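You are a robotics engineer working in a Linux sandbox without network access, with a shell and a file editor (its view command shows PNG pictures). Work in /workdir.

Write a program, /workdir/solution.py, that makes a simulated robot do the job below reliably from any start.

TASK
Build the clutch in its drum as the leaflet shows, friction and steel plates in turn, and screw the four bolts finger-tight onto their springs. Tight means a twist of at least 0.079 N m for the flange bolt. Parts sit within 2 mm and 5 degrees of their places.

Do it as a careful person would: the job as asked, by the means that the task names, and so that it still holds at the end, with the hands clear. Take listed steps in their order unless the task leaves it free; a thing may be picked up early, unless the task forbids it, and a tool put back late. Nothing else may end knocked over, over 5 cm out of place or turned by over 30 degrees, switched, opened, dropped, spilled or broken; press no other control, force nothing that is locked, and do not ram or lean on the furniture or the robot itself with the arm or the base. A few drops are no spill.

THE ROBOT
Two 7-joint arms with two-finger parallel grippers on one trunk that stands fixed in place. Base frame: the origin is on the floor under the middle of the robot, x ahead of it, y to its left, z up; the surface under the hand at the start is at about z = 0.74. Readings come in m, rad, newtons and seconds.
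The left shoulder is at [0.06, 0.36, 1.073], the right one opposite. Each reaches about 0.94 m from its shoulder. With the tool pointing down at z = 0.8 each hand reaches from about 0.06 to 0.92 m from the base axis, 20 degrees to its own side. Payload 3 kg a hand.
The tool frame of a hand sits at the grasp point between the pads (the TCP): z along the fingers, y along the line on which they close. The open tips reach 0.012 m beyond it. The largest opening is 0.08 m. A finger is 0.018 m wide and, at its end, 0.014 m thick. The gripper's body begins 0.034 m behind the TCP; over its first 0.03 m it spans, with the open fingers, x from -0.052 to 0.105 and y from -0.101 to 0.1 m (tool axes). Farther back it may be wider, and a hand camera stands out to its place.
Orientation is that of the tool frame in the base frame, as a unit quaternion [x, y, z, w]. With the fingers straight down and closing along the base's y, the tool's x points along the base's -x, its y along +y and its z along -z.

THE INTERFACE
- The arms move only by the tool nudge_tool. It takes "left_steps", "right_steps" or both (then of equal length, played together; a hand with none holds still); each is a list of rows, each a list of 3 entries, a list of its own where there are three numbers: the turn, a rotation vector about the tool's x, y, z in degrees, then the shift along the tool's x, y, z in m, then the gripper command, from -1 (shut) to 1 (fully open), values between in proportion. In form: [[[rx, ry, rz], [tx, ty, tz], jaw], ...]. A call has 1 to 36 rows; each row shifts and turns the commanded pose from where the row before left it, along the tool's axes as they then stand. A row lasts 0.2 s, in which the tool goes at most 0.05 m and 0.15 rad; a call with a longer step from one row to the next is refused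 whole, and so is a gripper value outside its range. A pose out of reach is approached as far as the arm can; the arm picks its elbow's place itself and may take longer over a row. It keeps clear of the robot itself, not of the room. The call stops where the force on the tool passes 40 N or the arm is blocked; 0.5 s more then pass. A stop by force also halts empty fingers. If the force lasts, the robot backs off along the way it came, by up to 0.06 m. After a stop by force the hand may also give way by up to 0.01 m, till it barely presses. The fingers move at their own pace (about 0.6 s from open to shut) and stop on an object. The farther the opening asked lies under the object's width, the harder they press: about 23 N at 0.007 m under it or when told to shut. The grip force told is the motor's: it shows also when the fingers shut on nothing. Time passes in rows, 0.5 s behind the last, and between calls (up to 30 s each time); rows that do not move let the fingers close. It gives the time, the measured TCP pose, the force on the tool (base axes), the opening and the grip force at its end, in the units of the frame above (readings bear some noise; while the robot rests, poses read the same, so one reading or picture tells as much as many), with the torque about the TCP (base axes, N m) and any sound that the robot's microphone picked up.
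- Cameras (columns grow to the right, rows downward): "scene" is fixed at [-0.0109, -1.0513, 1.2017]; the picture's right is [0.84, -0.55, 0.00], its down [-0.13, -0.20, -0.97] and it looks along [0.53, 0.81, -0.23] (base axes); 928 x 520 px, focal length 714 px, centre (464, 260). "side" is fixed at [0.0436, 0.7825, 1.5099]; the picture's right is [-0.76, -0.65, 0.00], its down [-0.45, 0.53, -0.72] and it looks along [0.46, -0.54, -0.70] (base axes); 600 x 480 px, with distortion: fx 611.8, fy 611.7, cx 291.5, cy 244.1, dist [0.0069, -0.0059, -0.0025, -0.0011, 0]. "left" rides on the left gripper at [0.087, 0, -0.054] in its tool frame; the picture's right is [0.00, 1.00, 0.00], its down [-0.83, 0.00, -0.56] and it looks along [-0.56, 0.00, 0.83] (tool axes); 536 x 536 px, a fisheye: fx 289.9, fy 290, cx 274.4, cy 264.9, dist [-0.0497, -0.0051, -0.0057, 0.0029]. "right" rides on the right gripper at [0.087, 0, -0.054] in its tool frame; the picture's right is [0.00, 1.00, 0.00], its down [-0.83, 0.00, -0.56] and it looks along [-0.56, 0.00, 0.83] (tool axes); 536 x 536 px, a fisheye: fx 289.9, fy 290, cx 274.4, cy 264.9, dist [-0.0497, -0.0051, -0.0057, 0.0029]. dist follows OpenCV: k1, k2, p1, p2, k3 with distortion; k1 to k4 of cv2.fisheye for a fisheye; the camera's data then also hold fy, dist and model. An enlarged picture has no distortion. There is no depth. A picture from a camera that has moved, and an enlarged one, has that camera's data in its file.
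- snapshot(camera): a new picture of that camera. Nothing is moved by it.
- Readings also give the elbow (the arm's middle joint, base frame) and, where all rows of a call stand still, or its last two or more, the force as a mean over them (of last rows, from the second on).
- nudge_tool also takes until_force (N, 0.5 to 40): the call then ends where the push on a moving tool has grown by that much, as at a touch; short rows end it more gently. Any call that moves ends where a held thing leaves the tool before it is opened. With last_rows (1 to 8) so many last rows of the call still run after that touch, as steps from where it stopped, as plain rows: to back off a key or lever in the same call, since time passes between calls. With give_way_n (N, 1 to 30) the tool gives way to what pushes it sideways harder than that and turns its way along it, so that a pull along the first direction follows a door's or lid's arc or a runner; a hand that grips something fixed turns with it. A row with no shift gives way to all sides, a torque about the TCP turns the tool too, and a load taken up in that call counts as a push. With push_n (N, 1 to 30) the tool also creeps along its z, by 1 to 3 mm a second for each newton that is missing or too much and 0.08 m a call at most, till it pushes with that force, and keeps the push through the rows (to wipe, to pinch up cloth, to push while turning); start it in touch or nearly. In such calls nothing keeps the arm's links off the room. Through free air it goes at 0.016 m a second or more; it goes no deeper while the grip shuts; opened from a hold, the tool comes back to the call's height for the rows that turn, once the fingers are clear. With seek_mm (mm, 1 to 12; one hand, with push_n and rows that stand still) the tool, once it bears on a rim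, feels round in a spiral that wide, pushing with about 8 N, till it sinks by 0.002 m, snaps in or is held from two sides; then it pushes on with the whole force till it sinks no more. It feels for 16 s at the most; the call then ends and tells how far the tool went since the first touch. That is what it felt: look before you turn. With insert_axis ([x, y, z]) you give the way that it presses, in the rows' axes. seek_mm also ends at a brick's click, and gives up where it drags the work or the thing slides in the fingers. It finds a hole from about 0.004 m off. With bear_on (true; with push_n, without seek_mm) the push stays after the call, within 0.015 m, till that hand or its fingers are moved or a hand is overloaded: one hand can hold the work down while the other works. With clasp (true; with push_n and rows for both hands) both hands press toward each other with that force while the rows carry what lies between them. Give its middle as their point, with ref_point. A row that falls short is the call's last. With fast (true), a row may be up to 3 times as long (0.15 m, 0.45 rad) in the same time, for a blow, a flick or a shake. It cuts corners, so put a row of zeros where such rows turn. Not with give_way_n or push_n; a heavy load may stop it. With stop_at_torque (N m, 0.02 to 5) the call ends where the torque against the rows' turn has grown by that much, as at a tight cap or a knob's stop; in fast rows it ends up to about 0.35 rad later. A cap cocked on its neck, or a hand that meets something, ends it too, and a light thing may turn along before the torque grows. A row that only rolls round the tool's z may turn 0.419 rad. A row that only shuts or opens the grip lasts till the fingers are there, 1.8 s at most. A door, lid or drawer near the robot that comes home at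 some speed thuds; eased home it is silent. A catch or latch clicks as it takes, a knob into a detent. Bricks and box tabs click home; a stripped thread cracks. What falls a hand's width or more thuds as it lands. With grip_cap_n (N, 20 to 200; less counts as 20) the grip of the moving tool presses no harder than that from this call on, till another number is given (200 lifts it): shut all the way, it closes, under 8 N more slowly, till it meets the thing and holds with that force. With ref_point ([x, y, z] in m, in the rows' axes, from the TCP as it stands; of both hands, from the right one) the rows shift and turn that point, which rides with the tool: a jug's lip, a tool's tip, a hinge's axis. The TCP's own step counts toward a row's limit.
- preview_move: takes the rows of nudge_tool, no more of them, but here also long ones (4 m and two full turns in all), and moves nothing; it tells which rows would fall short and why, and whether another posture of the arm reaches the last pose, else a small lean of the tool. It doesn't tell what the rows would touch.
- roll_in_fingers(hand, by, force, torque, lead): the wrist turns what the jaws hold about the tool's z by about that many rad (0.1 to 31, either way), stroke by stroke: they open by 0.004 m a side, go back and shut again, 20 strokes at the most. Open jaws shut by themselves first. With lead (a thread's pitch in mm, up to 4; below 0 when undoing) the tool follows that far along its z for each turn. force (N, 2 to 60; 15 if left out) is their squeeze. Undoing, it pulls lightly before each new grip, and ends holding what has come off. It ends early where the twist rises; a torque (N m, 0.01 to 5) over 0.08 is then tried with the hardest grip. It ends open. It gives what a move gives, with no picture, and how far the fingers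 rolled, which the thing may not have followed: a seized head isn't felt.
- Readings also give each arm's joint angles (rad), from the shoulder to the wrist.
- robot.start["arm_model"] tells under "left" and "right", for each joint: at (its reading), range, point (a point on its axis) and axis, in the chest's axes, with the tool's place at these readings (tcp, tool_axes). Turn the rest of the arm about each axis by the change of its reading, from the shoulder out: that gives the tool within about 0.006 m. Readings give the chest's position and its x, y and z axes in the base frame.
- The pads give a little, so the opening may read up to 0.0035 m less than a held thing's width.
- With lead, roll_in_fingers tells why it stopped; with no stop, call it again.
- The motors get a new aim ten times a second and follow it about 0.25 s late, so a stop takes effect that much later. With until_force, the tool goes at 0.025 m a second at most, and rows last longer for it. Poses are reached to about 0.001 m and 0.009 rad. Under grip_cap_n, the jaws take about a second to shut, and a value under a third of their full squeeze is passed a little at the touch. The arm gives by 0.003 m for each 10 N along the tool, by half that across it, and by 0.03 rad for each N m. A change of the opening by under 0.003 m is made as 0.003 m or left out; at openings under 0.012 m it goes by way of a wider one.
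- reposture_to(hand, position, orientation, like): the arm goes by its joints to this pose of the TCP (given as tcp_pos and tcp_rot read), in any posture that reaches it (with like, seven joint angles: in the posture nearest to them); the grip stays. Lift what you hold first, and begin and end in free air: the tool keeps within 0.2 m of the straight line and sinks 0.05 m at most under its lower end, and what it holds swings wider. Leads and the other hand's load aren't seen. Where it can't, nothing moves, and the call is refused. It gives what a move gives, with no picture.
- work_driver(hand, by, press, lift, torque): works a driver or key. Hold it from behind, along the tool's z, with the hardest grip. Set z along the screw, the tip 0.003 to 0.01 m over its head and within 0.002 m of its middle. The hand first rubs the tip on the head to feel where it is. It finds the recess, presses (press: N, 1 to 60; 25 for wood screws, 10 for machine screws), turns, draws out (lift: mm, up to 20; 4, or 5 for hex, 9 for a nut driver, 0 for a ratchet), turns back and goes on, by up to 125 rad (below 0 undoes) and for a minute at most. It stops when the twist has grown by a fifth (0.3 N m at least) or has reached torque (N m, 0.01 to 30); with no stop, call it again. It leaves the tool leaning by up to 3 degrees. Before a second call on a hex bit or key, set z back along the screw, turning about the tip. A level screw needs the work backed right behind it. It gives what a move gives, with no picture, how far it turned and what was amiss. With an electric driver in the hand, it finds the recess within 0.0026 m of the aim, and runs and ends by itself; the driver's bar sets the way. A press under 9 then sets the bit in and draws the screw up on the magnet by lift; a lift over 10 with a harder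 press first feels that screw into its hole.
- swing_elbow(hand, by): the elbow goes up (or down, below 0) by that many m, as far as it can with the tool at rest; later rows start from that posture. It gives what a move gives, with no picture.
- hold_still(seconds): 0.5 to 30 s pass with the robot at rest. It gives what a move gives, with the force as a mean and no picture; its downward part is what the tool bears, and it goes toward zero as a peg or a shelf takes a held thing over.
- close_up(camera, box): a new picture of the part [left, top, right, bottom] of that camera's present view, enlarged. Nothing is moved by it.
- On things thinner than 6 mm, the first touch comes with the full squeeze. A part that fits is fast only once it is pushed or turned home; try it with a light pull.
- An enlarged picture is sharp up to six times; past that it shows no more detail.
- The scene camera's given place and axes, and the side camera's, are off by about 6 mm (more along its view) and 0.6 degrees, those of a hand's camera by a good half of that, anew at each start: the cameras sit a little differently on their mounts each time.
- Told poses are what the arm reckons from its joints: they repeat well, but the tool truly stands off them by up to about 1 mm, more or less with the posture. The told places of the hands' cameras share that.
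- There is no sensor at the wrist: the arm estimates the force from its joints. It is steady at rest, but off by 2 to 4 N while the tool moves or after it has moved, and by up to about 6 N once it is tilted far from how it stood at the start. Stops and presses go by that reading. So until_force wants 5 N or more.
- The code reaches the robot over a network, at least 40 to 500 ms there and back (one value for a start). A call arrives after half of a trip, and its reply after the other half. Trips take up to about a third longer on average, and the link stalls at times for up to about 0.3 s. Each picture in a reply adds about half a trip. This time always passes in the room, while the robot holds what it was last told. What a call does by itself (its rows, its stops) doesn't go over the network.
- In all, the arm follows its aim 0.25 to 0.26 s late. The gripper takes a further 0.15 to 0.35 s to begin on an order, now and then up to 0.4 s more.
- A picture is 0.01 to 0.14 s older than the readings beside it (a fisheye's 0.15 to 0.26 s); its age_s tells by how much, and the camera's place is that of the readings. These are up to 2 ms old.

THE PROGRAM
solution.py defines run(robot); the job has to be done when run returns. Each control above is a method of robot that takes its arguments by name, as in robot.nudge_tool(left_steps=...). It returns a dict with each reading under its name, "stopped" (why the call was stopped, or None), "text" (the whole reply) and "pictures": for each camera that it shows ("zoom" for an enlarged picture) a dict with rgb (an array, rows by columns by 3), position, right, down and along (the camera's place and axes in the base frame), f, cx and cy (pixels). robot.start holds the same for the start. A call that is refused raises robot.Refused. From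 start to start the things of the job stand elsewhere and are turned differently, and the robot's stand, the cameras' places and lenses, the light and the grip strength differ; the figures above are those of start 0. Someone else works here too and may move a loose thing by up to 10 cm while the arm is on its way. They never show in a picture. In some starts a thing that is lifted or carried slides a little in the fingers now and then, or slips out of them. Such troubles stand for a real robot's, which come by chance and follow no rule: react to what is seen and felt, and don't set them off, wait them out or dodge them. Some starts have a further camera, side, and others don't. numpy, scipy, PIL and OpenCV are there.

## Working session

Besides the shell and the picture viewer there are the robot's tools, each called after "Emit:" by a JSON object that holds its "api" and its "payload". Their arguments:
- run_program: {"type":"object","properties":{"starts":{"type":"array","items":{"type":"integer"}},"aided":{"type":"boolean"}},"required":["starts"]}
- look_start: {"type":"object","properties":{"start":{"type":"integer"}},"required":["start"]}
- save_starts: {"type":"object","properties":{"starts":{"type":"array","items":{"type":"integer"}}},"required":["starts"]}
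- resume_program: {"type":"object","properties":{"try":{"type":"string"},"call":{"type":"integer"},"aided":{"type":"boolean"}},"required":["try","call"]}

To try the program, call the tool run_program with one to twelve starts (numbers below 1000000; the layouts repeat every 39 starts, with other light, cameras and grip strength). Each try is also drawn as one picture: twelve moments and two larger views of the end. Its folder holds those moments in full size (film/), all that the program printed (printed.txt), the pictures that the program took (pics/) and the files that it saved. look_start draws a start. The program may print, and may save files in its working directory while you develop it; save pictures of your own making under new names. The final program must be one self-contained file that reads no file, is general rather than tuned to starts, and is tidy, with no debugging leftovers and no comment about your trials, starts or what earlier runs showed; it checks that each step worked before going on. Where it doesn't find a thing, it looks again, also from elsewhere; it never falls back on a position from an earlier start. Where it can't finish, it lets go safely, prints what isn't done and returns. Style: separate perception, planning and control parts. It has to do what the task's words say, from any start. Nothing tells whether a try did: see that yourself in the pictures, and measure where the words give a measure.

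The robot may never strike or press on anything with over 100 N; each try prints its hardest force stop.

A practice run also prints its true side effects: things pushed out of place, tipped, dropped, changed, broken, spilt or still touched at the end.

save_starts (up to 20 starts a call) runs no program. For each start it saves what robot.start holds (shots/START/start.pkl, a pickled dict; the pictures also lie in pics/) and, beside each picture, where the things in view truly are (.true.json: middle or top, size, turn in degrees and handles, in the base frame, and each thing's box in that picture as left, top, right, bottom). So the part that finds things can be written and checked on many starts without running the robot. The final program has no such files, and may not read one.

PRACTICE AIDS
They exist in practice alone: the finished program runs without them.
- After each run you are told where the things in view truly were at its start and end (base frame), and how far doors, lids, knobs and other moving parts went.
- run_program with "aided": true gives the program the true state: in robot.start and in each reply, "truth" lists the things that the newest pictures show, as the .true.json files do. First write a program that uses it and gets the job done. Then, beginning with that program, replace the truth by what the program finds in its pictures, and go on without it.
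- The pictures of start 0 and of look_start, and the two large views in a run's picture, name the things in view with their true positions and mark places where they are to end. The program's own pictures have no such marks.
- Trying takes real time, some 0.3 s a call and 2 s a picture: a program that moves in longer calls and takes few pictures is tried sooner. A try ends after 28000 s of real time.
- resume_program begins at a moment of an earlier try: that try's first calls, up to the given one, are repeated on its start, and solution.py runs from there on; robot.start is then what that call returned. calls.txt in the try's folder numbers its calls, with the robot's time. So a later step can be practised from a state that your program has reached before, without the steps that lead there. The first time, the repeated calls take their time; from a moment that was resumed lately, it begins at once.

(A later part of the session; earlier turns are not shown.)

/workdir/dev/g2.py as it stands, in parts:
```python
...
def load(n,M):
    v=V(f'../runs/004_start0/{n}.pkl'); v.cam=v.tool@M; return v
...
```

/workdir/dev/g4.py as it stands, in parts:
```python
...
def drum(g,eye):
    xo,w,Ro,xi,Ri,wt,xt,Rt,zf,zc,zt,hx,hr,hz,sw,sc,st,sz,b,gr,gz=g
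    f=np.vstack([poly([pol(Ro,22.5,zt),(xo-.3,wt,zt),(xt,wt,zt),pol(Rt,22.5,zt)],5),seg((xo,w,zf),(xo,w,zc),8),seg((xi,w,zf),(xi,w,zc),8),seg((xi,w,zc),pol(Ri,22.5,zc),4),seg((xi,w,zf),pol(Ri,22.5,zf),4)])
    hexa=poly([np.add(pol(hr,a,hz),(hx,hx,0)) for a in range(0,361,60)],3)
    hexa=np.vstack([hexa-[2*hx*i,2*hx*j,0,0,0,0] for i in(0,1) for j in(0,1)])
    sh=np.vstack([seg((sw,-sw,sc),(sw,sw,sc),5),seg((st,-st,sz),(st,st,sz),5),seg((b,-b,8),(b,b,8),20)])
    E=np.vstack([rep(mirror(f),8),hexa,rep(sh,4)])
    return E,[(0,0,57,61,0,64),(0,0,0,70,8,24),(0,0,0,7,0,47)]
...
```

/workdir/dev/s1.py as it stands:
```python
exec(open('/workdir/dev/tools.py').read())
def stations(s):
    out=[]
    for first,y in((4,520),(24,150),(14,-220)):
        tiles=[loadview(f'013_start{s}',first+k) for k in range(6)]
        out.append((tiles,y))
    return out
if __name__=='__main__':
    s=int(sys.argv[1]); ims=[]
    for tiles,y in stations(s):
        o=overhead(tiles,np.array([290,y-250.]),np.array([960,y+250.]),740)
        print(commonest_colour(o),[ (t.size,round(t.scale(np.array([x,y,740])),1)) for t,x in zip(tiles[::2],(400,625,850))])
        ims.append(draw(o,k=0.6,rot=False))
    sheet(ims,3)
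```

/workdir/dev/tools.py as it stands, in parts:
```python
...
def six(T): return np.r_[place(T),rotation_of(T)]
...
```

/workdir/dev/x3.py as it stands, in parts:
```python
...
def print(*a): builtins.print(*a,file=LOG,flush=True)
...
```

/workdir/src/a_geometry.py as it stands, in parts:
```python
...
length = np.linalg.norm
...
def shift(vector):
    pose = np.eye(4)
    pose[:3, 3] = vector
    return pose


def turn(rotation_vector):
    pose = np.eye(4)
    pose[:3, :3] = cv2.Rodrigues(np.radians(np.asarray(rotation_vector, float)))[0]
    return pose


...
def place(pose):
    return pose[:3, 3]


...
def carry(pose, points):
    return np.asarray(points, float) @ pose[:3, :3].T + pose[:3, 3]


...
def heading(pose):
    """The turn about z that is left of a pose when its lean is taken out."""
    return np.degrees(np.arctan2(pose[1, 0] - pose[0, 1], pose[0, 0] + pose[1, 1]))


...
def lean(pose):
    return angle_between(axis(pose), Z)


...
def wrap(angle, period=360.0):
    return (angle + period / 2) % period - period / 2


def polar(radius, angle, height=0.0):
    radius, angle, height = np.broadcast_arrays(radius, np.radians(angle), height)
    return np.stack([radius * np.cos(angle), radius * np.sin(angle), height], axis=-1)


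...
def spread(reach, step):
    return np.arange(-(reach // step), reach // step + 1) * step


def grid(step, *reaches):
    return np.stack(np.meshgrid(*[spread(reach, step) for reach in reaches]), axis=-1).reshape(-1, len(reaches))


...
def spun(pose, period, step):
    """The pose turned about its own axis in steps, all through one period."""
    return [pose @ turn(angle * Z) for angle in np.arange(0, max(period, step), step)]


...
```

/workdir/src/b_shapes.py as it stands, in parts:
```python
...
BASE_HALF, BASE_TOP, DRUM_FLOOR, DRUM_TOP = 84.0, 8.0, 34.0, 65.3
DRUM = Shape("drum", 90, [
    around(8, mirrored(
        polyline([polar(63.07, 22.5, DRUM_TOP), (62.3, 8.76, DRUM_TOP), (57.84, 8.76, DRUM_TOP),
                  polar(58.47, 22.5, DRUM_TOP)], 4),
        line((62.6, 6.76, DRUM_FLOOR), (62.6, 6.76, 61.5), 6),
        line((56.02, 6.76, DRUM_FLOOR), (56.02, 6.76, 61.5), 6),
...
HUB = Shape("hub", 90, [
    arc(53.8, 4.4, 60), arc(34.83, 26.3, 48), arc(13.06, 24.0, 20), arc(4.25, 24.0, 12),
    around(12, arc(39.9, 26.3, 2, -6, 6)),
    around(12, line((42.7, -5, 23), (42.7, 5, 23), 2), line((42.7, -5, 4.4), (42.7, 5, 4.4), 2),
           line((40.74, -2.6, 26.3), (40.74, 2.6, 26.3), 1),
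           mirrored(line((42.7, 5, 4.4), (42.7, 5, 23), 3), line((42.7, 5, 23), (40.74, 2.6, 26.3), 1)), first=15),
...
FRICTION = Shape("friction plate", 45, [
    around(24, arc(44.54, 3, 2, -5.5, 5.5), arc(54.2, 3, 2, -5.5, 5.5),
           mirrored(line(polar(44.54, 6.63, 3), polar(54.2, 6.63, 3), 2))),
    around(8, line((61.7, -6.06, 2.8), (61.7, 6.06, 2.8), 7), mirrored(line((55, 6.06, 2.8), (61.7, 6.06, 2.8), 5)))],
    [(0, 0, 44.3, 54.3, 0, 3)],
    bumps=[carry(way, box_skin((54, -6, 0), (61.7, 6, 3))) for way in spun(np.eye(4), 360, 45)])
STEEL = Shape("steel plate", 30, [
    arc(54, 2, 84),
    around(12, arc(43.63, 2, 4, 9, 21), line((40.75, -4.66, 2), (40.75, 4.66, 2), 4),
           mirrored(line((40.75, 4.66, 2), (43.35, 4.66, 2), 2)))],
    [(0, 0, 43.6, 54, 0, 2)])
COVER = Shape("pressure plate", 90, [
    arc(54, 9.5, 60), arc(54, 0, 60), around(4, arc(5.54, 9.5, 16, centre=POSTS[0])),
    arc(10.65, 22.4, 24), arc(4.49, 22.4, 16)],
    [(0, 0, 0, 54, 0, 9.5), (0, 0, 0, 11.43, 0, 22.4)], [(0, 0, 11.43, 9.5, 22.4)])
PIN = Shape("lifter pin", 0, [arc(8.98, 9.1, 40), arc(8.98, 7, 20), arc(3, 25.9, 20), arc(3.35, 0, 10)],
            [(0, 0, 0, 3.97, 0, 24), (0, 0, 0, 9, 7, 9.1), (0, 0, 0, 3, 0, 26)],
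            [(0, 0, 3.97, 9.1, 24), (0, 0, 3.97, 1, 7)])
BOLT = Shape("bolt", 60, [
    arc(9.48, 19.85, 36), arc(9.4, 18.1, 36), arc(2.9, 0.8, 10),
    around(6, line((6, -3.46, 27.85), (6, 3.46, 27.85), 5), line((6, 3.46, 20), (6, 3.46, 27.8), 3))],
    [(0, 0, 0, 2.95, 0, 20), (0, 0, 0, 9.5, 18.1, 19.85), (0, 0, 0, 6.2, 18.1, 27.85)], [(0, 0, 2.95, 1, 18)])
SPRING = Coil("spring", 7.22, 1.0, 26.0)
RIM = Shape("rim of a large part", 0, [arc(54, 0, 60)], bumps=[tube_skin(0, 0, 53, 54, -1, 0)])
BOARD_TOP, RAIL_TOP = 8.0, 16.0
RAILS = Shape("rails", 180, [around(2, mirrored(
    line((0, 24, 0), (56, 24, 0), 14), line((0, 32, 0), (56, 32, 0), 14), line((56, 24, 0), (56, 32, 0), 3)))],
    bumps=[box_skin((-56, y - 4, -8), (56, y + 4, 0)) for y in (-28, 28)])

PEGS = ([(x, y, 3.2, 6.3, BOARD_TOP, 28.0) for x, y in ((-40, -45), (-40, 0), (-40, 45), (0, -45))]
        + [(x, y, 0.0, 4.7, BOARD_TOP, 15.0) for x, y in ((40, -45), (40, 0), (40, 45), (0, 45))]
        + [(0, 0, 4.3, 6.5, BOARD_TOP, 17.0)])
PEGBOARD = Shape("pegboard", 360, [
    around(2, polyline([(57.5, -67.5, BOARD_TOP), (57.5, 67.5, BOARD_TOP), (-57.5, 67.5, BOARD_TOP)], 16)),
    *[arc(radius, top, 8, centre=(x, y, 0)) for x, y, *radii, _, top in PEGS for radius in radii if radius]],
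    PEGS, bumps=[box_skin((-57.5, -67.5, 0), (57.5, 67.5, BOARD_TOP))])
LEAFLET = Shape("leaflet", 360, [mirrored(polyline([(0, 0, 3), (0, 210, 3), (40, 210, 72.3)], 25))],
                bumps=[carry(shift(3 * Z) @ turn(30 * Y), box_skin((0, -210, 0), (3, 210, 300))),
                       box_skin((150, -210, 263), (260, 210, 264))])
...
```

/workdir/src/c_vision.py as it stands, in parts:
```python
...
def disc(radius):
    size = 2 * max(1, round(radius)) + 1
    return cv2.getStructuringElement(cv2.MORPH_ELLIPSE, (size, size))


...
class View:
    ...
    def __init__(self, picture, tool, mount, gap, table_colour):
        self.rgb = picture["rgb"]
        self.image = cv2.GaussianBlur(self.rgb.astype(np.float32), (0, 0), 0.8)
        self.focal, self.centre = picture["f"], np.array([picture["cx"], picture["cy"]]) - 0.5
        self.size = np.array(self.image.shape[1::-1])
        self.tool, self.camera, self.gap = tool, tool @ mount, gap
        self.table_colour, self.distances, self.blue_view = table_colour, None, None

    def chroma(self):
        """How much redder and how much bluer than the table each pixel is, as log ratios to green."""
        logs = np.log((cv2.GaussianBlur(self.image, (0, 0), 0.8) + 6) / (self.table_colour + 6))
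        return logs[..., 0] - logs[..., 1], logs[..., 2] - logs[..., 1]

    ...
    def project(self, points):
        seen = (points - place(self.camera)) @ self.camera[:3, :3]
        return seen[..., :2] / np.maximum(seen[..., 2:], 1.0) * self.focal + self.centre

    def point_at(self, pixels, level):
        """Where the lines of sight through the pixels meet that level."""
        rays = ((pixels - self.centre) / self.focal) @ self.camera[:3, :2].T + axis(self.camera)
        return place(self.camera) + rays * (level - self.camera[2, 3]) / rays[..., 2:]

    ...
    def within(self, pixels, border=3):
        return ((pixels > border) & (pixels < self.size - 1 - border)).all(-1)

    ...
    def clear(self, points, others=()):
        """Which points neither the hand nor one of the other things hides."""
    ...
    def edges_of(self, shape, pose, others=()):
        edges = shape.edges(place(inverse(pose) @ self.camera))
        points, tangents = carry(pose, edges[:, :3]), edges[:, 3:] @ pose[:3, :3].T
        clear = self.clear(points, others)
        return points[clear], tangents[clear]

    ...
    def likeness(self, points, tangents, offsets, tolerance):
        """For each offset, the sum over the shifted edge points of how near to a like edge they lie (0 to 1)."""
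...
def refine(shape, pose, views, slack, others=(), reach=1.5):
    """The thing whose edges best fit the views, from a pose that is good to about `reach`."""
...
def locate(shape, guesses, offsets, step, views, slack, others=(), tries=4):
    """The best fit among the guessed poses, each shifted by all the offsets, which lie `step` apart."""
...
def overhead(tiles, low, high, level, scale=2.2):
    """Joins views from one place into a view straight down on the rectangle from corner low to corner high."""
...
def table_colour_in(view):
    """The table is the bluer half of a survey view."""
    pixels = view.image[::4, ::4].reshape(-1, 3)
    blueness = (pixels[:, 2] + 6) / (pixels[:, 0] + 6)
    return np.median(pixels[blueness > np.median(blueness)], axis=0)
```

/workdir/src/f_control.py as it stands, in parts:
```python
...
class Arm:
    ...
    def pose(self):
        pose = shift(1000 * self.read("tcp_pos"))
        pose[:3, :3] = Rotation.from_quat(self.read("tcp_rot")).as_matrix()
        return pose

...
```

```bash
cd /workdir && python - <<'E'
import sys; sys.path.insert(0,'dev'); from ed import *
sub('src/b_shapes.py','3.2, 6.3, BOARD_TOP','3.0, 6.7, BOARD_TOP'); sub('src/b_shapes.py','4.7, BOARD_TOP, 15.0','4.7, BOARD_TOP, 15.3'); sub('src/b_shapes.py','4.3, 6.5, BOARD_TOP','4.4, 6.9, BOARD_TOP')
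E
cat > src/d_scene.py <<'E'


# ======================================================================================
# Perception: what lies where on the table
# ======================================================================================

LEVEL_SLACK = (10, 10, 1.5, 0.3, 0.3, 10)
FREE_SLACK = (5, 5, 5, 8, 8, 8)


def colour_masks(view):
    red, blue = view.chroma()
    yellow = (red > 0.12) & (blue < -0.1 - 1.7 * red)
    return {"blue": (blue > 0.15) & (blue - red > 0.25), "yellow": yellow, "red": (red > 0.75) & (blue > -0.55),
            "brown": (red > 0.45) & (blue < -0.45) & ~yellow, "wood": (red > 0.27) & (blue < -0.1 - 0.7 * red) & ~yellow}


def blobs(mask, opening, least_area):
    mask = cv2.morphologyEx(np.uint8(mask), cv2.MORPH_OPEN, disc(opening))
    contours = cv2.findContours(mask, cv2.RETR_EXTERNAL, cv2.CHAIN_APPROX_SIMPLE)[0]
    return [hull[:, 0] for hull in map(cv2.convexHull, contours) if cv2.contourArea(hull) > least_area]


def peaks(merit, least, spacing, most):
    merit, found = merit.astype(np.float32), []
    while len(found) < most and merit.max() > least:
        found.append(np.array(cv2.minMaxLoc(merit)[3]))
        cv2.circle(merit, found[-1].tolist(), round(spacing), 0, -1)
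    return found


def silhouettes(view, things, margin):
    mask = np.zeros(view.size[::-1], np.uint8)
    for thing in things:
        skin = thing.shape.skin
        skin = skin[skin[:, 2] > BOARD_TOP] if thing.shape in (DRUM, PEGBOARD) else skin
        pixels = view.project(carry(thing.pose, skin))
        mask[tuple(pixels[view.within(pixels, 0)].round().astype(int).T[::-1])] = 1
    return cv2.dilate(mask, disc(margin)) > 0


def attitudes(shape, leans, step):
    """Turns that stand a shape upright or lean it by the given angles, all the way round."""
    upright = spun(np.eye(4), shape.period, 12 if shape.small else 4)
    return upright + [way @ turn(angle * Y) @ turn(shape.period / 2 * Z)
                      for angle in leans for way in spun(np.eye(4), 360, step)]


def centred(shape, attitude, middle):
    return shift(middle) @ attitude @ shift(-shape.height / 2 * Z)


def find_drum(views, level):
    found = []
    for view in views:
        scale = view.scale(level * Z)
        for hull in blobs(cv2.dilate(np.uint8(colour_masks(view)["red"]), disc(6 * scale)), 1, (120 * scale) ** 2):
            middle, _, angle = cv2.minAreaRect(np.float32(view.point_at(hull, level + BASE_TOP)[:, :2]))
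            guesses = [shift((*middle, level)) @ turn((wrap(angle, 90) + more) * Z) for more in spread(4, 2)]
            found.append(locate(DRUM, guesses, grid(2, 14, 14, 0), 2, [view], (10, 10, 10, 0.1, 0.1, 5), tries=2))
    return max(found, key=lambda drum: drum.support, default=None)


def find_leaflet(views, drum):
    guesses = [shift(place(drum.pose) + 150 * X) @ turn(angle * Z) for angle in spread(6, 1)]
    return locate(LEAFLET, guesses, grid(3, 66, 180, 0), 3, views, (10, 10, 0.1, 0.1, 0.1, 2), [drum])


def find_boards(views, level):
    """The outlines of all wooden boards, and the pegboard if it is among them."""
    outlines, pegboards = [], []
    for view in views:
        scale = view.scale(level * Z)
        for hull in blobs(colour_masks(view)["wood"], 7 * scale, (50 * scale) ** 2):
            outlines.append(view.point_at(hull, level + BOARD_TOP))
            middle, sides, angle = cv2.minAreaRect(np.float32(outlines[-1][:, :2]))
            if 95 < min(sides) and max(sides) < 160:
                guesses = spun(shift((*middle, level)) @ turn(angle * Z), 360, 90)
                pegboards.append(locate(PEGBOARD, guesses, grid(1.5, 9, 9, 0), 1.5, [view], LEVEL_SLACK))
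    return outlines, sorted(pegboards, key=lambda board: board.support)[-1:]


def find_rails(views, middle, level, others):
    guesses = spun(shift((*middle[:2], level + RAIL_TOP)), 180, 3)
    return locate(RAILS, guesses, grid(1.5, 9, 9, 0), 1.5, views, LEVEL_SLACK, others)


def share_of_colour(view, colour, points):
    pixels = view.project(points)
    pixels = pixels[view.within(pixels)].round().astype(int)
    return colour_masks(view)[colour][pixels[:, 1], pixels[:, 0]].sum() / max(len(pixels), 1)


def is_lined(ring, view, others=()):
    """Whether the face of a ring shows the brown lining of a friction plate."""
    face = carry(ring, polar(49, np.arange(0, 360, 2.3), 2))
    return share_of_colour(view, "brown", face[view.clear(face, others)]) > 0.4


def find_large_parts(view, shapes, level, leans):
    """All large parts have a rim of the same size: rims are looked for first, then what is inside each."""
    corners = view.point_at(np.array([(0, 0), view.size]), level)
    offsets = grid(2.5, *(abs(corners[1] - corners[0])[:2] / 2 - 30), 0)
    rims = [shift(corners.mean(0) + height * Z) for height in (4, 18)]
    rims += [shift(corners.mean(0) + (6 + 54 * np.sin(np.radians(lean(way)))) * Z) @ way for way in attitudes(RIM, leans, 20)[1:]]
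    merits = np.array([view.likeness(*view.edges_of(RIM, rim), offsets, 3 * view.scale(level * Z)) for rim in rims])
    which, merits, found = merits.argmax(0), merits.max(0) / len(RIM.fixed_edges), []
    while merits.max() > 0.45 and len(found) < 8:
        at = merits.argmax()
        merits[length(offsets - offsets[at], axis=1) < 25] = 0
        rim = refine(RIM, shift(offsets[at]) @ rims[which[at]], [view], (5, 5, 10, 2, 2, 1), reach=2).pose
        fits = [locate(shape, spun(rim @ shift(-min(shape.tubes[0][5], 10) * Z), shape.period, 4), grid(2, 2, 2, 0), 2,
                       [view], (5, 5, 10, 2, 2, 5), tries=1)
                for shape in shapes if (shape is FRICTION) == is_lined(rim, view)]
        found += sorted(fits, key=lambda fit: fit.support)[-1:]
    return found


def find_small_parts(view, shapes, ground, known):
    """Springs and bolts are looked for at patches of their colours, pins and bolts at corners that nothing else explains."""
    def fit(shape, pixel):
        guesses = []
        for attitude in attitudes(shape, (45, 90) if shape is SPRING else (40, 75, 108, 180), 30):
            rise = shape.height / 2 * attitude[2, 2] - carry(attitude, shape.hull)[:, 2].min()
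            floor = ground.height_at(view.point_at(pixel, ground.level + rise))
            guesses.append(centred(shape, attitude, view.point_at(pixel, floor + rise)))
        near = [thing for thing in known if thing.shape.tubes and length(place(thing.pose) - place(guesses[0])) < 130]
        return locate(shape, guesses, grid(1.3, 9, 9, 0), 1.3, [view], (3, 3, 3, 4, 4, 8), near, tries=3)

    scale, masks, found = view.scale(ground.level * Z), colour_masks(view), []
    for shape, colour in ((SPRING, "blue"), (BOLT, "yellow")):
        if shape in shapes:
            free = ~silhouettes(view, [thing for thing in known if thing.shape in (shape, LEAFLET)], 3 * scale)
            density = cv2.GaussianBlur(np.float32(masks[colour] & free), (0, 0), 6 * scale)
            found += [fit(shape, pixel) for pixel in peaks(density, 0.12, 17 * scale, 5)]
    if {PIN, BOLT} & set(shapes):
        corners = cv2.cornerMinEigenVal(np.sqrt(view.image.mean(2) + 4), round(4 * scale))
        corners = np.sqrt(corners.clip(0) * ~silhouettes(view, known + found, 5 * scale))
        for pixel in peaks(cv2.GaussianBlur(corners, (0, 0), 5 * scale), 1.6 * np.median(corners), 20 * scale, 3):
            found += [max((fit(shape, pixel) for shape in (PIN, BOLT) if shape in shapes), key=lambda thing: thing.support)]
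    return found


class Relief:
    """The height of whatever stands on the table, in cells of 1 mm."""

    CORNER, CELLS = np.array([100, -800]), (1200, 1800)
    MARGINS = (0, 1, 2, 3, 5, 8)

    def __init__(self, level, boards, things):
        self.level, heights = level, np.full(self.CELLS, level, np.float32)
        for board in boards:
            cv2.fillConvexPoly(heights, np.int32((board[:, :2] - self.CORNER)[:, ::-1]), level + BOARD_TOP)
        for thing in things:
            skin = carry(thing.pose, thing.shape.skin)
            np.maximum.at(heights.ravel(), self.cells(skin), skin[:, 2].astype(np.float32))
        self.layers = [(cv2.dilate(heights, disc(margin)) if margin else heights).ravel() for margin in self.MARGINS]

    def cells(self, points):
        cells = (points[..., :2] - self.CORNER).astype(int)
        return np.ravel_multi_index((cells[..., 0], cells[..., 1]), self.CELLS, mode="clip")

    def height_at(self, point):
        return np.percentile(self.layers[0][self.cells(point + grid(2, 6, 6, 0))], 35)

    def depth(self, points, layer=-1):
        """How far the points have to rise to be clear of everything, by one of the margins."""
        return (self.layers[layer][self.cells(points)] - points[..., 2]).max(-1)

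    def clearance(self, points):
        """The widest of the margins that the points keep to all sides; -1 if they hit something."""
        cells, kept = self.cells(points), -1
        for margin, layer in zip(self.MARGINS, self.layers):
            if (layer[cells] > points[:, 2]).any():
                break
            kept = margin
        return kept
E
cat > dev/s2.py <<'E'
import sys; sys.path.insert(0,'/workdir/dev')
from s1 import *
def truth(s):
    T={}
    for f in glob.glob(f'/workdir/shots/{s%39}/pics/*.true.json'):
        for t in json.load(open(f))['things']: T[(t['name'],tuple(t['centre']))]=t
    return [(t['name'],np.array(t['centre'])*1000,t['tilt']) for t in T.values()]
def match(th,TR):
    c=[t for t in TR if th.shape.name in t[0]]; t=min(c,key=lambda t:length(t[1]-th.middle)); d=length(t[1]-th.middle)
    return f"{th.shape.name[:3]} {th.support:.2f} "+(f"e{d:.0f}/{lean(th.pose)-t[2]:.0f}" if d<25 else f"?({th.middle[0]:.0f},{th.middle[1]:.0f})L{lean(th.pose):.0f}")
if __name__=='__main__':
  for s in map(int,sys.argv[1:]):
    t0=time.time(); O=[overhead(tiles,np.array([392,y-250.]),np.array([960,y+250.]),740,1.7) for tiles,y in stations(s)]
    for o in O: o.table_colour=table_colour_in(o)
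    TR=truth(s); d=find_drum(O,740); lf=find_leaflet(O,d); B,pb=find_boards(O,740.3)
    print(s,'drum',six(d.pose)[[0,1,2,5]],round(d.support,2),'leaf',six(lf.pose)[[0,1,5]],round(lf.support,2),'boards',len(B),[(six(p.pose)[[0,1,5]],round(p.support,2)) for p in pb],round(time.time()-t0))
    big=[t for o in O for t in find_large_parts(o,(HUB,FRICTION,STEEL,COVER),740.3,())]; print('  ',*[match(t,TR)+';' for t in big],round(time.time()-t0))
    big=[t for t in big if t.support>.5]
    rails=[find_rails([min(O,key=lambda o:abs(o.camera[1,3]-t.pose[1,3]))],t.middle,740.3,[t]) for t in big if t.shape in(FRICTION,STEEL)]; print('   rails',*[f'{wrap(heading(r.pose),180):.0f}:{r.support:.2f}' for r in rails])
    g=Relief(740.3,B,[d]+pb); sm=[t for o in O for t in find_small_parts(o,(PIN,BOLT,SPRING),g,[d,lf]+pb+big+rails)]
    print('  ',*[match(t,TR)+';' for t in sorted(sm,key=lambda t:(t.shape.name,-t.support))],round(time.time()-t0))
E
python dev/s2.py 3 4 5 9 10 11 > /tmp/o1 2>&1 & python dev/s2.py 13 15 20 26 31 37 >/tmp/o2 2>&1; wait; cat /tmp/o1 /tmp/o2 | sed 's/np.float32//g; s/np.float64//g; s/array//g'
```

```text
3 drum [773.35 150.56 741.41   0.22] 0.26 leaf [898.92 126.19  -1.23] 0.47 boards 15 [(([630.38,  79.87,   0.8 ]), (0.69))] 3
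   fri 0.52 e2/0; fri 0.68 e2/0; fri 0.78 e2/0; fri 0.51 e2/2; ste 0.47 ?(617,232)L1; pre 0.25 ?(812,151)L1; ste 0.23 ?(790,152)L1; ste 0.81 e1/0; pre 0.50 e3/-5; ste 0.77 e1/0; ste 0.85 e2/0; 6
   rails 10:0.72 10:0.70 10:0.79 10:0.71 -2:0.81 -2:0.81 -2:0.81
   bol 0.76 ?(545,6)L1; bol 0.70 e3/1; bol 0.69 ?(782,80)L1; bol 0.66 ?(545,8)L2; bol 0.63 e3/2; bol 0.41 ?(537,16)L73; bol 0.30 ?(554,3)L179; lif 0.86 e2/1; lif 0.47 ?(823,-356)L39; lif 0.45 ?(857,-340)L40; lif 0.42 ?(601,214)L2; lif 0.38 ?(617,239)L38; lif 0.37 ?(803,-319)L75; lif 0.32 ?(777,759)L112; lif 0.27 ?(777,750)L109; lif 0.23 ?(904,738)L38; spr 0.77 e6/-45; spr 0.76 e1/3; spr 0.73 e3/1; spr 0.50 e9/-86; spr 0.49 e2/2; 13
4 drum [746.58 100.05 741.14   0.04] 0.72 leaf [854.67 151.09  -0.1 ] 0.63 boards 18 [(([576.65,  27.95,   0.07]), (0.8))] 2
   fri 0.57 e2/0; fri 0.48 e2/1; fri 0.79 e2/0; fri 0.76 e2/0; hub 0.66 e2/0; fri 0.77 e1/0; fri 0.80 e1/0; ste 0.27 ?(766,95)L0; ste 0.30 ?(743,107)L0; pre 0.25 ?(763,69)L0; ste 0.24 ?(788,85)L1; ste 0.83 e1/0; pre 0.62 e2/-3; ste 0.84 e2/0; ste 0.75 e1/0; 5
   rails 0:0.87 -0:0.76 0:0.78 0:0.80 -0:0.78 -1:0.76 -1:0.84 -1:0.82
   bol 0.77 e1/2; bol 0.73 ?(499,351)L2; bol 0.72 ?(499,350)L1; bol 0.71 e1/1; bol 0.71 e1/2; bol 0.67 e0/1; bol 0.63 ?(571,63)L1; bol 0.44 ?(558,462)L77; bol 0.42 ?(584,445)L74; bol 0.36 ?(631,-34)L178; bol 0.30 ?(628,90)L2; lif 0.45 e10/-67; lif 0.38 ?(658,493)L41; lif 0.30 e6/-32; lif 0.28 ?(812,-71)L40; lif 0.25 ?(531,-39)L179; spr 0.82 e0/2; spr 0.81 e5/44; spr 0.80 e7/89; spr 0.79 e2/2; spr 0.73 e2/1; spr 0.72 e1/2; spr 0.71 e2/0; spr 0.51 e7/90; spr 0.33 e3/43; spr 0.31 e8/0; 15
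5 drum [797.01 150.18 741.58   0.02] 0.76 leaf [895.35 149.89   0.03] 0.56 boards 18 [(([616.55,  71.59,  -3.63]), (0.76))] 3
   fri 0.56 e2/0; fri 0.80 e2/0; fri 0.46 e1/1; fri 0.70 e1/0; ste 0.22 ?(820,363)L2; hub 0.58 e4/1; pre 0.27 ?(809,156)L1; pre 0.27 ?(840,162)L2; ste 0.75 e1/0; ste 0.70 e1/0; pre 0.54 e2/-6; ste 0.70 e1/0; 6
   rails -0:0.83 -0:0.74 -0:0.77 0:0.78 0:0.78 0:0.75
   bol 0.73 ?(494,29)L3; bol 0.71 e1/2; bol 0.65 e1/1; bol 0.65 e1/1; bol 0.63 ?(532,190)L1; bol 0.45 e6/179; bol 0.31 e15/1; bol 0.26 ?(566,11)L111; lif 0.86 e1/1; lif 0.60 ?(641,101)L178; lif 0.42 ?(703,545)L77; lif 0.39 ?(623,491)L109; lif 0.38 ?(612,507)L40; lif 0.35 ?(876,304)L108; lif 0.31 ?(489,-447)L77; spr 0.81 e2/-4; spr 0.79 e1/1; spr 0.65 e1/1; spr 0.33 e13/-46; spr 0.31 e9/-45; 12
9 drum [746.56  99.89 740.7   -0.09] 0.76 leaf [852.89 144.54   0.4 ] 0.74 boards 18 [(([576.45,  27.9 ,  -0.12]), (0.77))] 2
   fri 0.50 e1/0; fri 0.55 e1/0; fri 0.81 e1/0; fri 0.83 e1/0; ste 0.23 ?(578,341)L1; hub 0.63 e1/0; fri 0.80 e1/0; ste 0.26 ?(758,118)L0; fri 0.80 e0/0; ste 0.23 ?(767,90)L0; pre 0.24 ?(737,98)L1; ste 0.81 e1/0; ste 0.71 e1/0; ste 0.68 e1/0; pre 0.43 e1/-7; 5
   rails -0:0.78 -0:0.77 -0:0.74 -0:0.75 -0:0.74 -0:0.81 -0:0.72 -0:0.75
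   bol 0.75 ?(773,-34)L1; bol 0.75 e1/2; bol 0.72 e1/1; bol 0.70 e1/1; bol 0.70 e1/1; bol 0.69 ?(484,155)L1; bol 0.69 ?(774,-35)L0; bol 0.46 ?(541,482)L104; bol 0.43 ?(808,-299)L77; bol 0.33 ?(628,101)L79; lif 0.88 e2/0; lif 0.55 ?(830,-318)L37; lif 0.46 ?(570,467)L77; lif 0.40 ?(644,524)L179; lif 0.30 ?(819,-67)L39; lif 0.24 ?(528,-70)L76; spr 0.78 e2/2; spr 0.77 e1/1; spr 0.73 e1/4; spr 0.70 e2/1; spr 0.64 e1/2; spr 0.57 e1/0; spr 0.40 e11/46; spr 0.37 e7/45; spr 0.27 e8/1; spr 0.23 e10/90; 12
10 drum [746.28 200.15 740.44  -0.01] 0.73 leaf [852.94 199.93  -0.2 ] 0.71 boards 17 [(([567.59, 118.21,  -3.52]), (0.8))] 2
   fri 0.51 e2/0; fri 0.79 e1/0; fri 0.83 e2/0; fri 0.58 e2/0; hub 0.70 e2/0; ste 0.69 e1/0; pre 0.30 ?(755,199)L1; ste 0.24 ?(730,207)L0; ste 0.71 e2/0; ste 0.25 ?(758,225)L1; pre 0.26 ?(781,188)L1; pre 0.24 ?(790,227)L0; ste 0.71 e1/0; ste 0.72 e1/0; ste 0.76 e1/0; pre 0.81 e1/0; 5
   rails -8:0.76 -8:0.77 -8:0.73 -8:0.77 0:0.74 0:0.82 0:0.74 0:0.71 0:0.82
   bol 0.75 ?(441,138)L2; bol 0.73 e1/0; bol 0.67 e4/139; bol 0.61 ?(637,106)L0; bol 0.47 ?(798,279)L178; bol 0.32 ?(831,288)L108; bol 0.26 ?(786,367)L2; lif 0.68 e1/0; lif 0.37 ?(814,0)L72; lif 0.34 ?(844,-463)L41; lif 0.30 ?(670,284)L40; lif 0.29 ?(454,-403)L41; lif 0.19 ?(434,16)L75; spr 0.87 e1/0; spr 0.84 e2/0; spr 0.74 e2/1; spr 0.71 e2/0; spr 0.69 e1/1; 10
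11 drum [795.64 199.52 740.03  -0.02] 0.74 leaf [901.34 208.87   0.44] 0.52 boards 15 [(([625.78, 127.9 ,   0.13]), (0.79))] 2
   fri 0.79 e1/0; fri 0.84 e2/0; fri 0.84 e1/0; fri 0.79 e1/0; hub 0.68 e2/0; ste 0.70 e2/0; ste 0.62 e1/0; pre 0.33 ?(808,200)L2; pre 0.26 ?(840,213)L0; pre 0.28 ?(828,188)L1; pre 0.24 ?(820,224)L0; ste 0.24 ?(787,216)L0; ste 0.78 e3/0; pre 0.69 e2/-4; ste 0.75 e2/0; ste 0.73 e2/0; 6
   rails -1:0.78 -1:0.75 -1:0.80 -1:0.83 -2:0.83 -2:0.82 -2:0.82 -2:0.84 -2:0.82
   bol 0.79 ?(710,91)L0; bol 0.77 e1/1; bol 0.66 e2/0; bol 0.45 ?(669,49)L40; bol 0.44 ?(488,-399)L114; bol 0.40 ?(892,-464)L38; bol 0.35 ?(695,117)L109; bol 0.34 ?(671,59)L104; lif 0.46 e2/-4; lif 0.33 ?(578,368)L111; lif 0.29 ?(873,644)L110; lif 0.27 ?(868,362)L109; lif 0.24 ?(859,14)L38; lif 0.22 ?(871,363)L107; spr 0.83 e9/-45; spr 0.81 e9/-46; spr 0.72 e2/1; spr 0.71 e2/2; spr 0.71 e3/1; spr 0.68 e1/1; spr 0.57 e9/-45; spr 0.47 e4/46; spr 0.47 e14/-45; spr 0.29 e14/-47; 12
13 drum [796.08 199.66 741.22  -0.01] 0.72 leaf [901.78 157.75   0.7 ] 0.51 boards 16 [(([624.72, 129.88,  -3.92]), (0.65))] 3
   fri 0.80 e2/0; fri 0.82 e2/0; fri 0.64 e1/1; fri 0.68 e2/0; hub 0.54 e2/0; ste 0.56 e1/0; ste 0.61 e1/0; pre 0.26 ?(806,198)L1; pre 0.23 ?(838,211)L1; ste 0.63 e1/0; ste 0.55 e1/0; ste 0.67 e1/0; pre 0.70 e1/0; ste 0.22 ?(849,-242)L1; 7
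   rails -1:0.77 -1:0.82 -1:0.61 -1:0.78 -0:0.56 -0:0.72 -0:0.65 -0:0.57 -0:0.73
   bol 0.65 ?(533,306)L1; bol 0.64 e1/0; bol 0.61 ?(684,150)L2; bol 0.59 ?(534,306)L1; bol 0.55 e3/140; bol 0.32 ?(895,-458)L76; bol 0.26 ?(574,389)L108; lif 0.77 e1/0; lif 0.54 ?(628,392)L109; lif 0.38 ?(857,41)L107; lif 0.32 ?(574,390)L109; lif 0.28 ?(494,-400)L108; lif 0.26 ?(594,-241)L106; lif 0.26 ?(855,391)L75; spr 0.81 e1/1; spr 0.78 e2/1; spr 0.76 e1/2; spr 0.61 e2/2; spr 0.52 e1/0; spr 0.49 e7/44; spr 0.47 e5/91; spr 0.28 e9/46; 13
15 drum [796.63 100.09 740.56   0.06] 0.72 leaf [907.77 115.3    0.04] 0.44 boards 17 [(([630.38,  29.67,  -1.23]), (0.78))] 3
   fri 0.87 e2/0; fri 0.85 e1/0; fri 0.80 e1/0; fri 0.74 e1/0; hub 0.69 e1/1; fri 0.73 e1/0; pre 0.25 ?(810,100)L1; fri 0.76 e2/1; ste 0.23 ?(644,317)L1; ste 0.64 e2/1; ste 0.75 e3/0; ste 0.66 e2/0; pre 0.73 e2/0; 6
   rails 7:0.81 7:0.70 7:0.77 7:0.80 7:0.75 7:0.70 1:0.73 1:0.83 1:0.73
   bol 0.78 ?(724,12)L0; bol 0.75 ?(527,-56)L1; bol 0.73 ?(525,-54)L1; bol 0.73 e1/1; bol 0.70 e3/1; bol 0.63 e2/1; bol 0.60 ?(725,8)L2; bol 0.36 ?(873,17)L109; bol 0.35 ?(724,6)L2; bol 0.34 e8/74; bol 0.32 ?(683,-35)L178; bol 0.27 ?(905,-110)L74; bol 0.23 ?(696,292)L108; lif 0.85 e1/1; lif 0.47 ?(589,265)L74; lif 0.40 ?(780,705)L112; lif 0.32 ?(899,316)L179; lif 0.27 ?(586,95)L73; spr 0.81 e1/-3; spr 0.80 e1/-1; spr 0.74 e3/1; spr 0.73 e1/1; spr 0.73 e1/3; spr 0.73 e3/1; spr 0.71 e1/1; spr 0.70 e1/2; spr 0.31 e10/-45; spr 0.28 e8/1; 17
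20 drum [846.23 201.63 740.4    0.27] 0.79 leaf [954.27 198.63   0.17] 0.36 boards 16 [(([678.85, 122.21,   1.15]), (0.89))] 3
   fri 0.86 e1/0; fri 0.54 e2/0; fri 0.58 e2/0; fri 0.89 e2/0; hub 0.52 e11/1; ste 0.75 e2/0; ste 0.75 e3/0; pre 0.30 ?(839,200)L1; pre 0.25 ?(868,212)L1; pre 0.23 ?(894,192)L2; ste 0.76 e1/0; pre 0.84 e1/0; ste 0.73 e1/1; ste 0.81 e1/1; 6
   rails -17:0.82 -17:0.77 -17:0.84 -17:0.80 0:0.77 0:0.59 0:0.80 0:0.77 0:0.78
   bol 0.81 e1/1; bol 0.76 ?(578,311)L1; bol 0.76 ?(595,4)L0; bol 0.73 ?(576,310)L1; bol 0.70 e1/1; bol 0.68 ?(595,4)L0; bol 0.40 ?(590,16)L74; bol 0.36 ?(942,-463)L39; bol 0.34 ?(546,-398)L78; bol 0.29 ?(940,409)L40; lif 0.90 e1/1; lif 0.46 ?(640,27)L73; lif 0.38 ?(768,286)L40; lif 0.33 ?(805,362)L77; lif 0.32 ?(923,283)L109; lif 0.25 ?(932,-15)L40; spr 0.86 e7/84; spr 0.82 e3/1; spr 0.82 e3/2; spr 0.77 e3/1; spr 0.76 e3/0; spr 0.73 e1/1; spr 0.72 e1/0; spr 0.27 e20/90; spr 0.25 e13/44; 13
26 drum [745.91 149.89 741.08  -0.08] 0.7 leaf [853.32 168.16   0.4 ] 0.64 boards 14 [(([564.36,  73.88,  -3.09]), (0.72))] 2
   fri 0.77 e2/1; fri 0.50 e2/0; fri 0.80 e2/0; fri 0.80 e2/0; hub 0.64 e2/0; ste 0.24 ?(753,144)L2; pre 0.24 ?(788,159)L2; pre 0.22 ?(776,130)L2; ste 0.73 e1/0; ste 0.61 e1/0; pre 0.60 e2/-3; ste 0.64 e1/1; 5
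   rails 3:0.75 4:0.75 4:0.73 3:0.69 -1:0.75 -1:0.68 -1:0.70
   bol 0.68 ?(456,-73)L2; bol 0.68 ?(459,158)L2; bol 0.63 ?(458,-73)L3; bol 0.61 e2/1; bol 0.42 ?(451,-87)L74; bol 0.40 e10/110; bol 0.36 e4/39; bol 0.32 e23/41; lif 0.69 e3/179; lif 0.33 ?(753,355)L108; lif 0.32 ?(753,352)L109; lif 0.30 ?(762,750)L110; lif 0.25 ?(470,330)L40; lif 0.24 ?(454,-446)L40; lif 0.19 ?(877,749)L108; lif 0.15 ?(405,-445)L74; spr 0.83 e1/1; spr 0.79 e1/2; spr 0.75 e3/1; spr 0.72 e1/4; spr 0.66 e2/2; spr 0.64 e1/1; spr 0.61 e2/1; spr 0.55 e9/45; spr 0.53 e9/44; spr 0.47 e3/45; spr 0.41 e20/90; spr 0.33 e7/44; spr 0.33 e4/45; spr 0.26 e25/89; spr 0.25 e10/44; 12
31 drum [797.54 199.41 741.72  -0.11] 0.74 leaf [894.16 199.72  -0.47] 0.53 boards 16 [(([627.51, 127.89,  -0.06]), (0.74))] 2
   fri 0.72 e2/0; fri 0.57 e3/0; fri 0.84 e3/0; fri 0.72 e2/0; ste 0.23 ?(819,417)L2; hub 0.59 e3/0; ste 0.71 e1/0; ste 0.62 e1/0; pre 0.28 ?(814,200)L1; pre 0.26 ?(838,213)L2; ste 0.28 ?(812,226)L1; ste 0.74 e1/1; pre 0.79 e1/0; ste 0.68 e1/0; ste 0.75 e2/0; 5
   rails -1:0.77 -1:0.80 -1:0.79 -2:0.73 -0:0.82 -0:0.76 -0:0.75 -0:0.60 -0:0.77
   bol 0.82 ?(719,194)L179; bol 0.77 ?(728,167)L2; bol 0.74 e1/2; bol 0.74 e1/2; bol 0.71 e1/1; bol 0.69 ?(503,312)L1; bol 0.68 ?(503,313)L1; bol 0.66 e1/0; bol 0.63 e1/1; bol 0.54 e1/3; bol 0.35 ?(496,-404)L74; bol 0.34 e16/75; bol 0.29 ?(503,316)L107; bol 0.29 ?(871,367)L111; lif 0.46 ?(919,408)L74; lif 0.37 ?(870,282)L76; lif 0.32 ?(745,-240)L73; lif 0.31 ?(720,287)L39; lif 0.29 ?(883,-456)L39; lif 0.24 ?(586,364)L106; spr 0.83 e2/2; spr 0.83 e1/2; spr 0.81 e2/1; spr 0.80 e6/45; spr 0.75 e7/44; spr 0.73 e2/4; spr 0.71 e1/2; spr 0.69 e9/-46; spr 0.53 e8/-44; spr 0.34 e16/-46; 12
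37 drum [796.2  149.92 740.18   0.03] 0.77 leaf [894.18 150.23   0.18] 0.57 boards 18 [(([622.47,  69.94,  -2.56]), (0.88))] 2
   fri 0.87 e1/0; fri 0.56 e1/0; fri 0.86 e1/1; fri 0.87 e1/0; hub 0.69 e1/0; pre 0.27 ?(808,148)L1; pre 0.25 ?(835,160)L1; pre 0.27 ?(829,134)L1; ste 0.73 e2/1; ste 0.70 e2/0; ste 0.79 e2/0; pre 0.73 e1/0; 5
   rails -2:0.76 -2:0.75 -2:0.79 -1:0.84 -0:0.81 -0:0.83 0:0.85
   bol 0.76 ?(525,278)L1; bol 0.74 e1/1; bol 0.73 e1/1; bol 0.71 e1/2; bol 0.62 ?(538,-185)L1; bol 0.42 ?(523,274)L179; bol 0.35 ?(765,322)L108; bol 0.34 e2/1; bol 0.32 ?(675,5)L78; bol 0.30 ?(502,-451)L109; lif 0.80 e1/0; lif 0.32 ?(772,329)L111; lif 0.31 ?(779,750)L112; lif 0.28 ?(481,333)L107; lif 0.26 ?(572,3)L177; lif 0.26 ?(899,737)L77; spr 0.85 e2/3; spr 0.81 e8/-44; spr 0.81 e0/0; spr 0.69 e1/1; spr 0.31 e12/-46; 11
```

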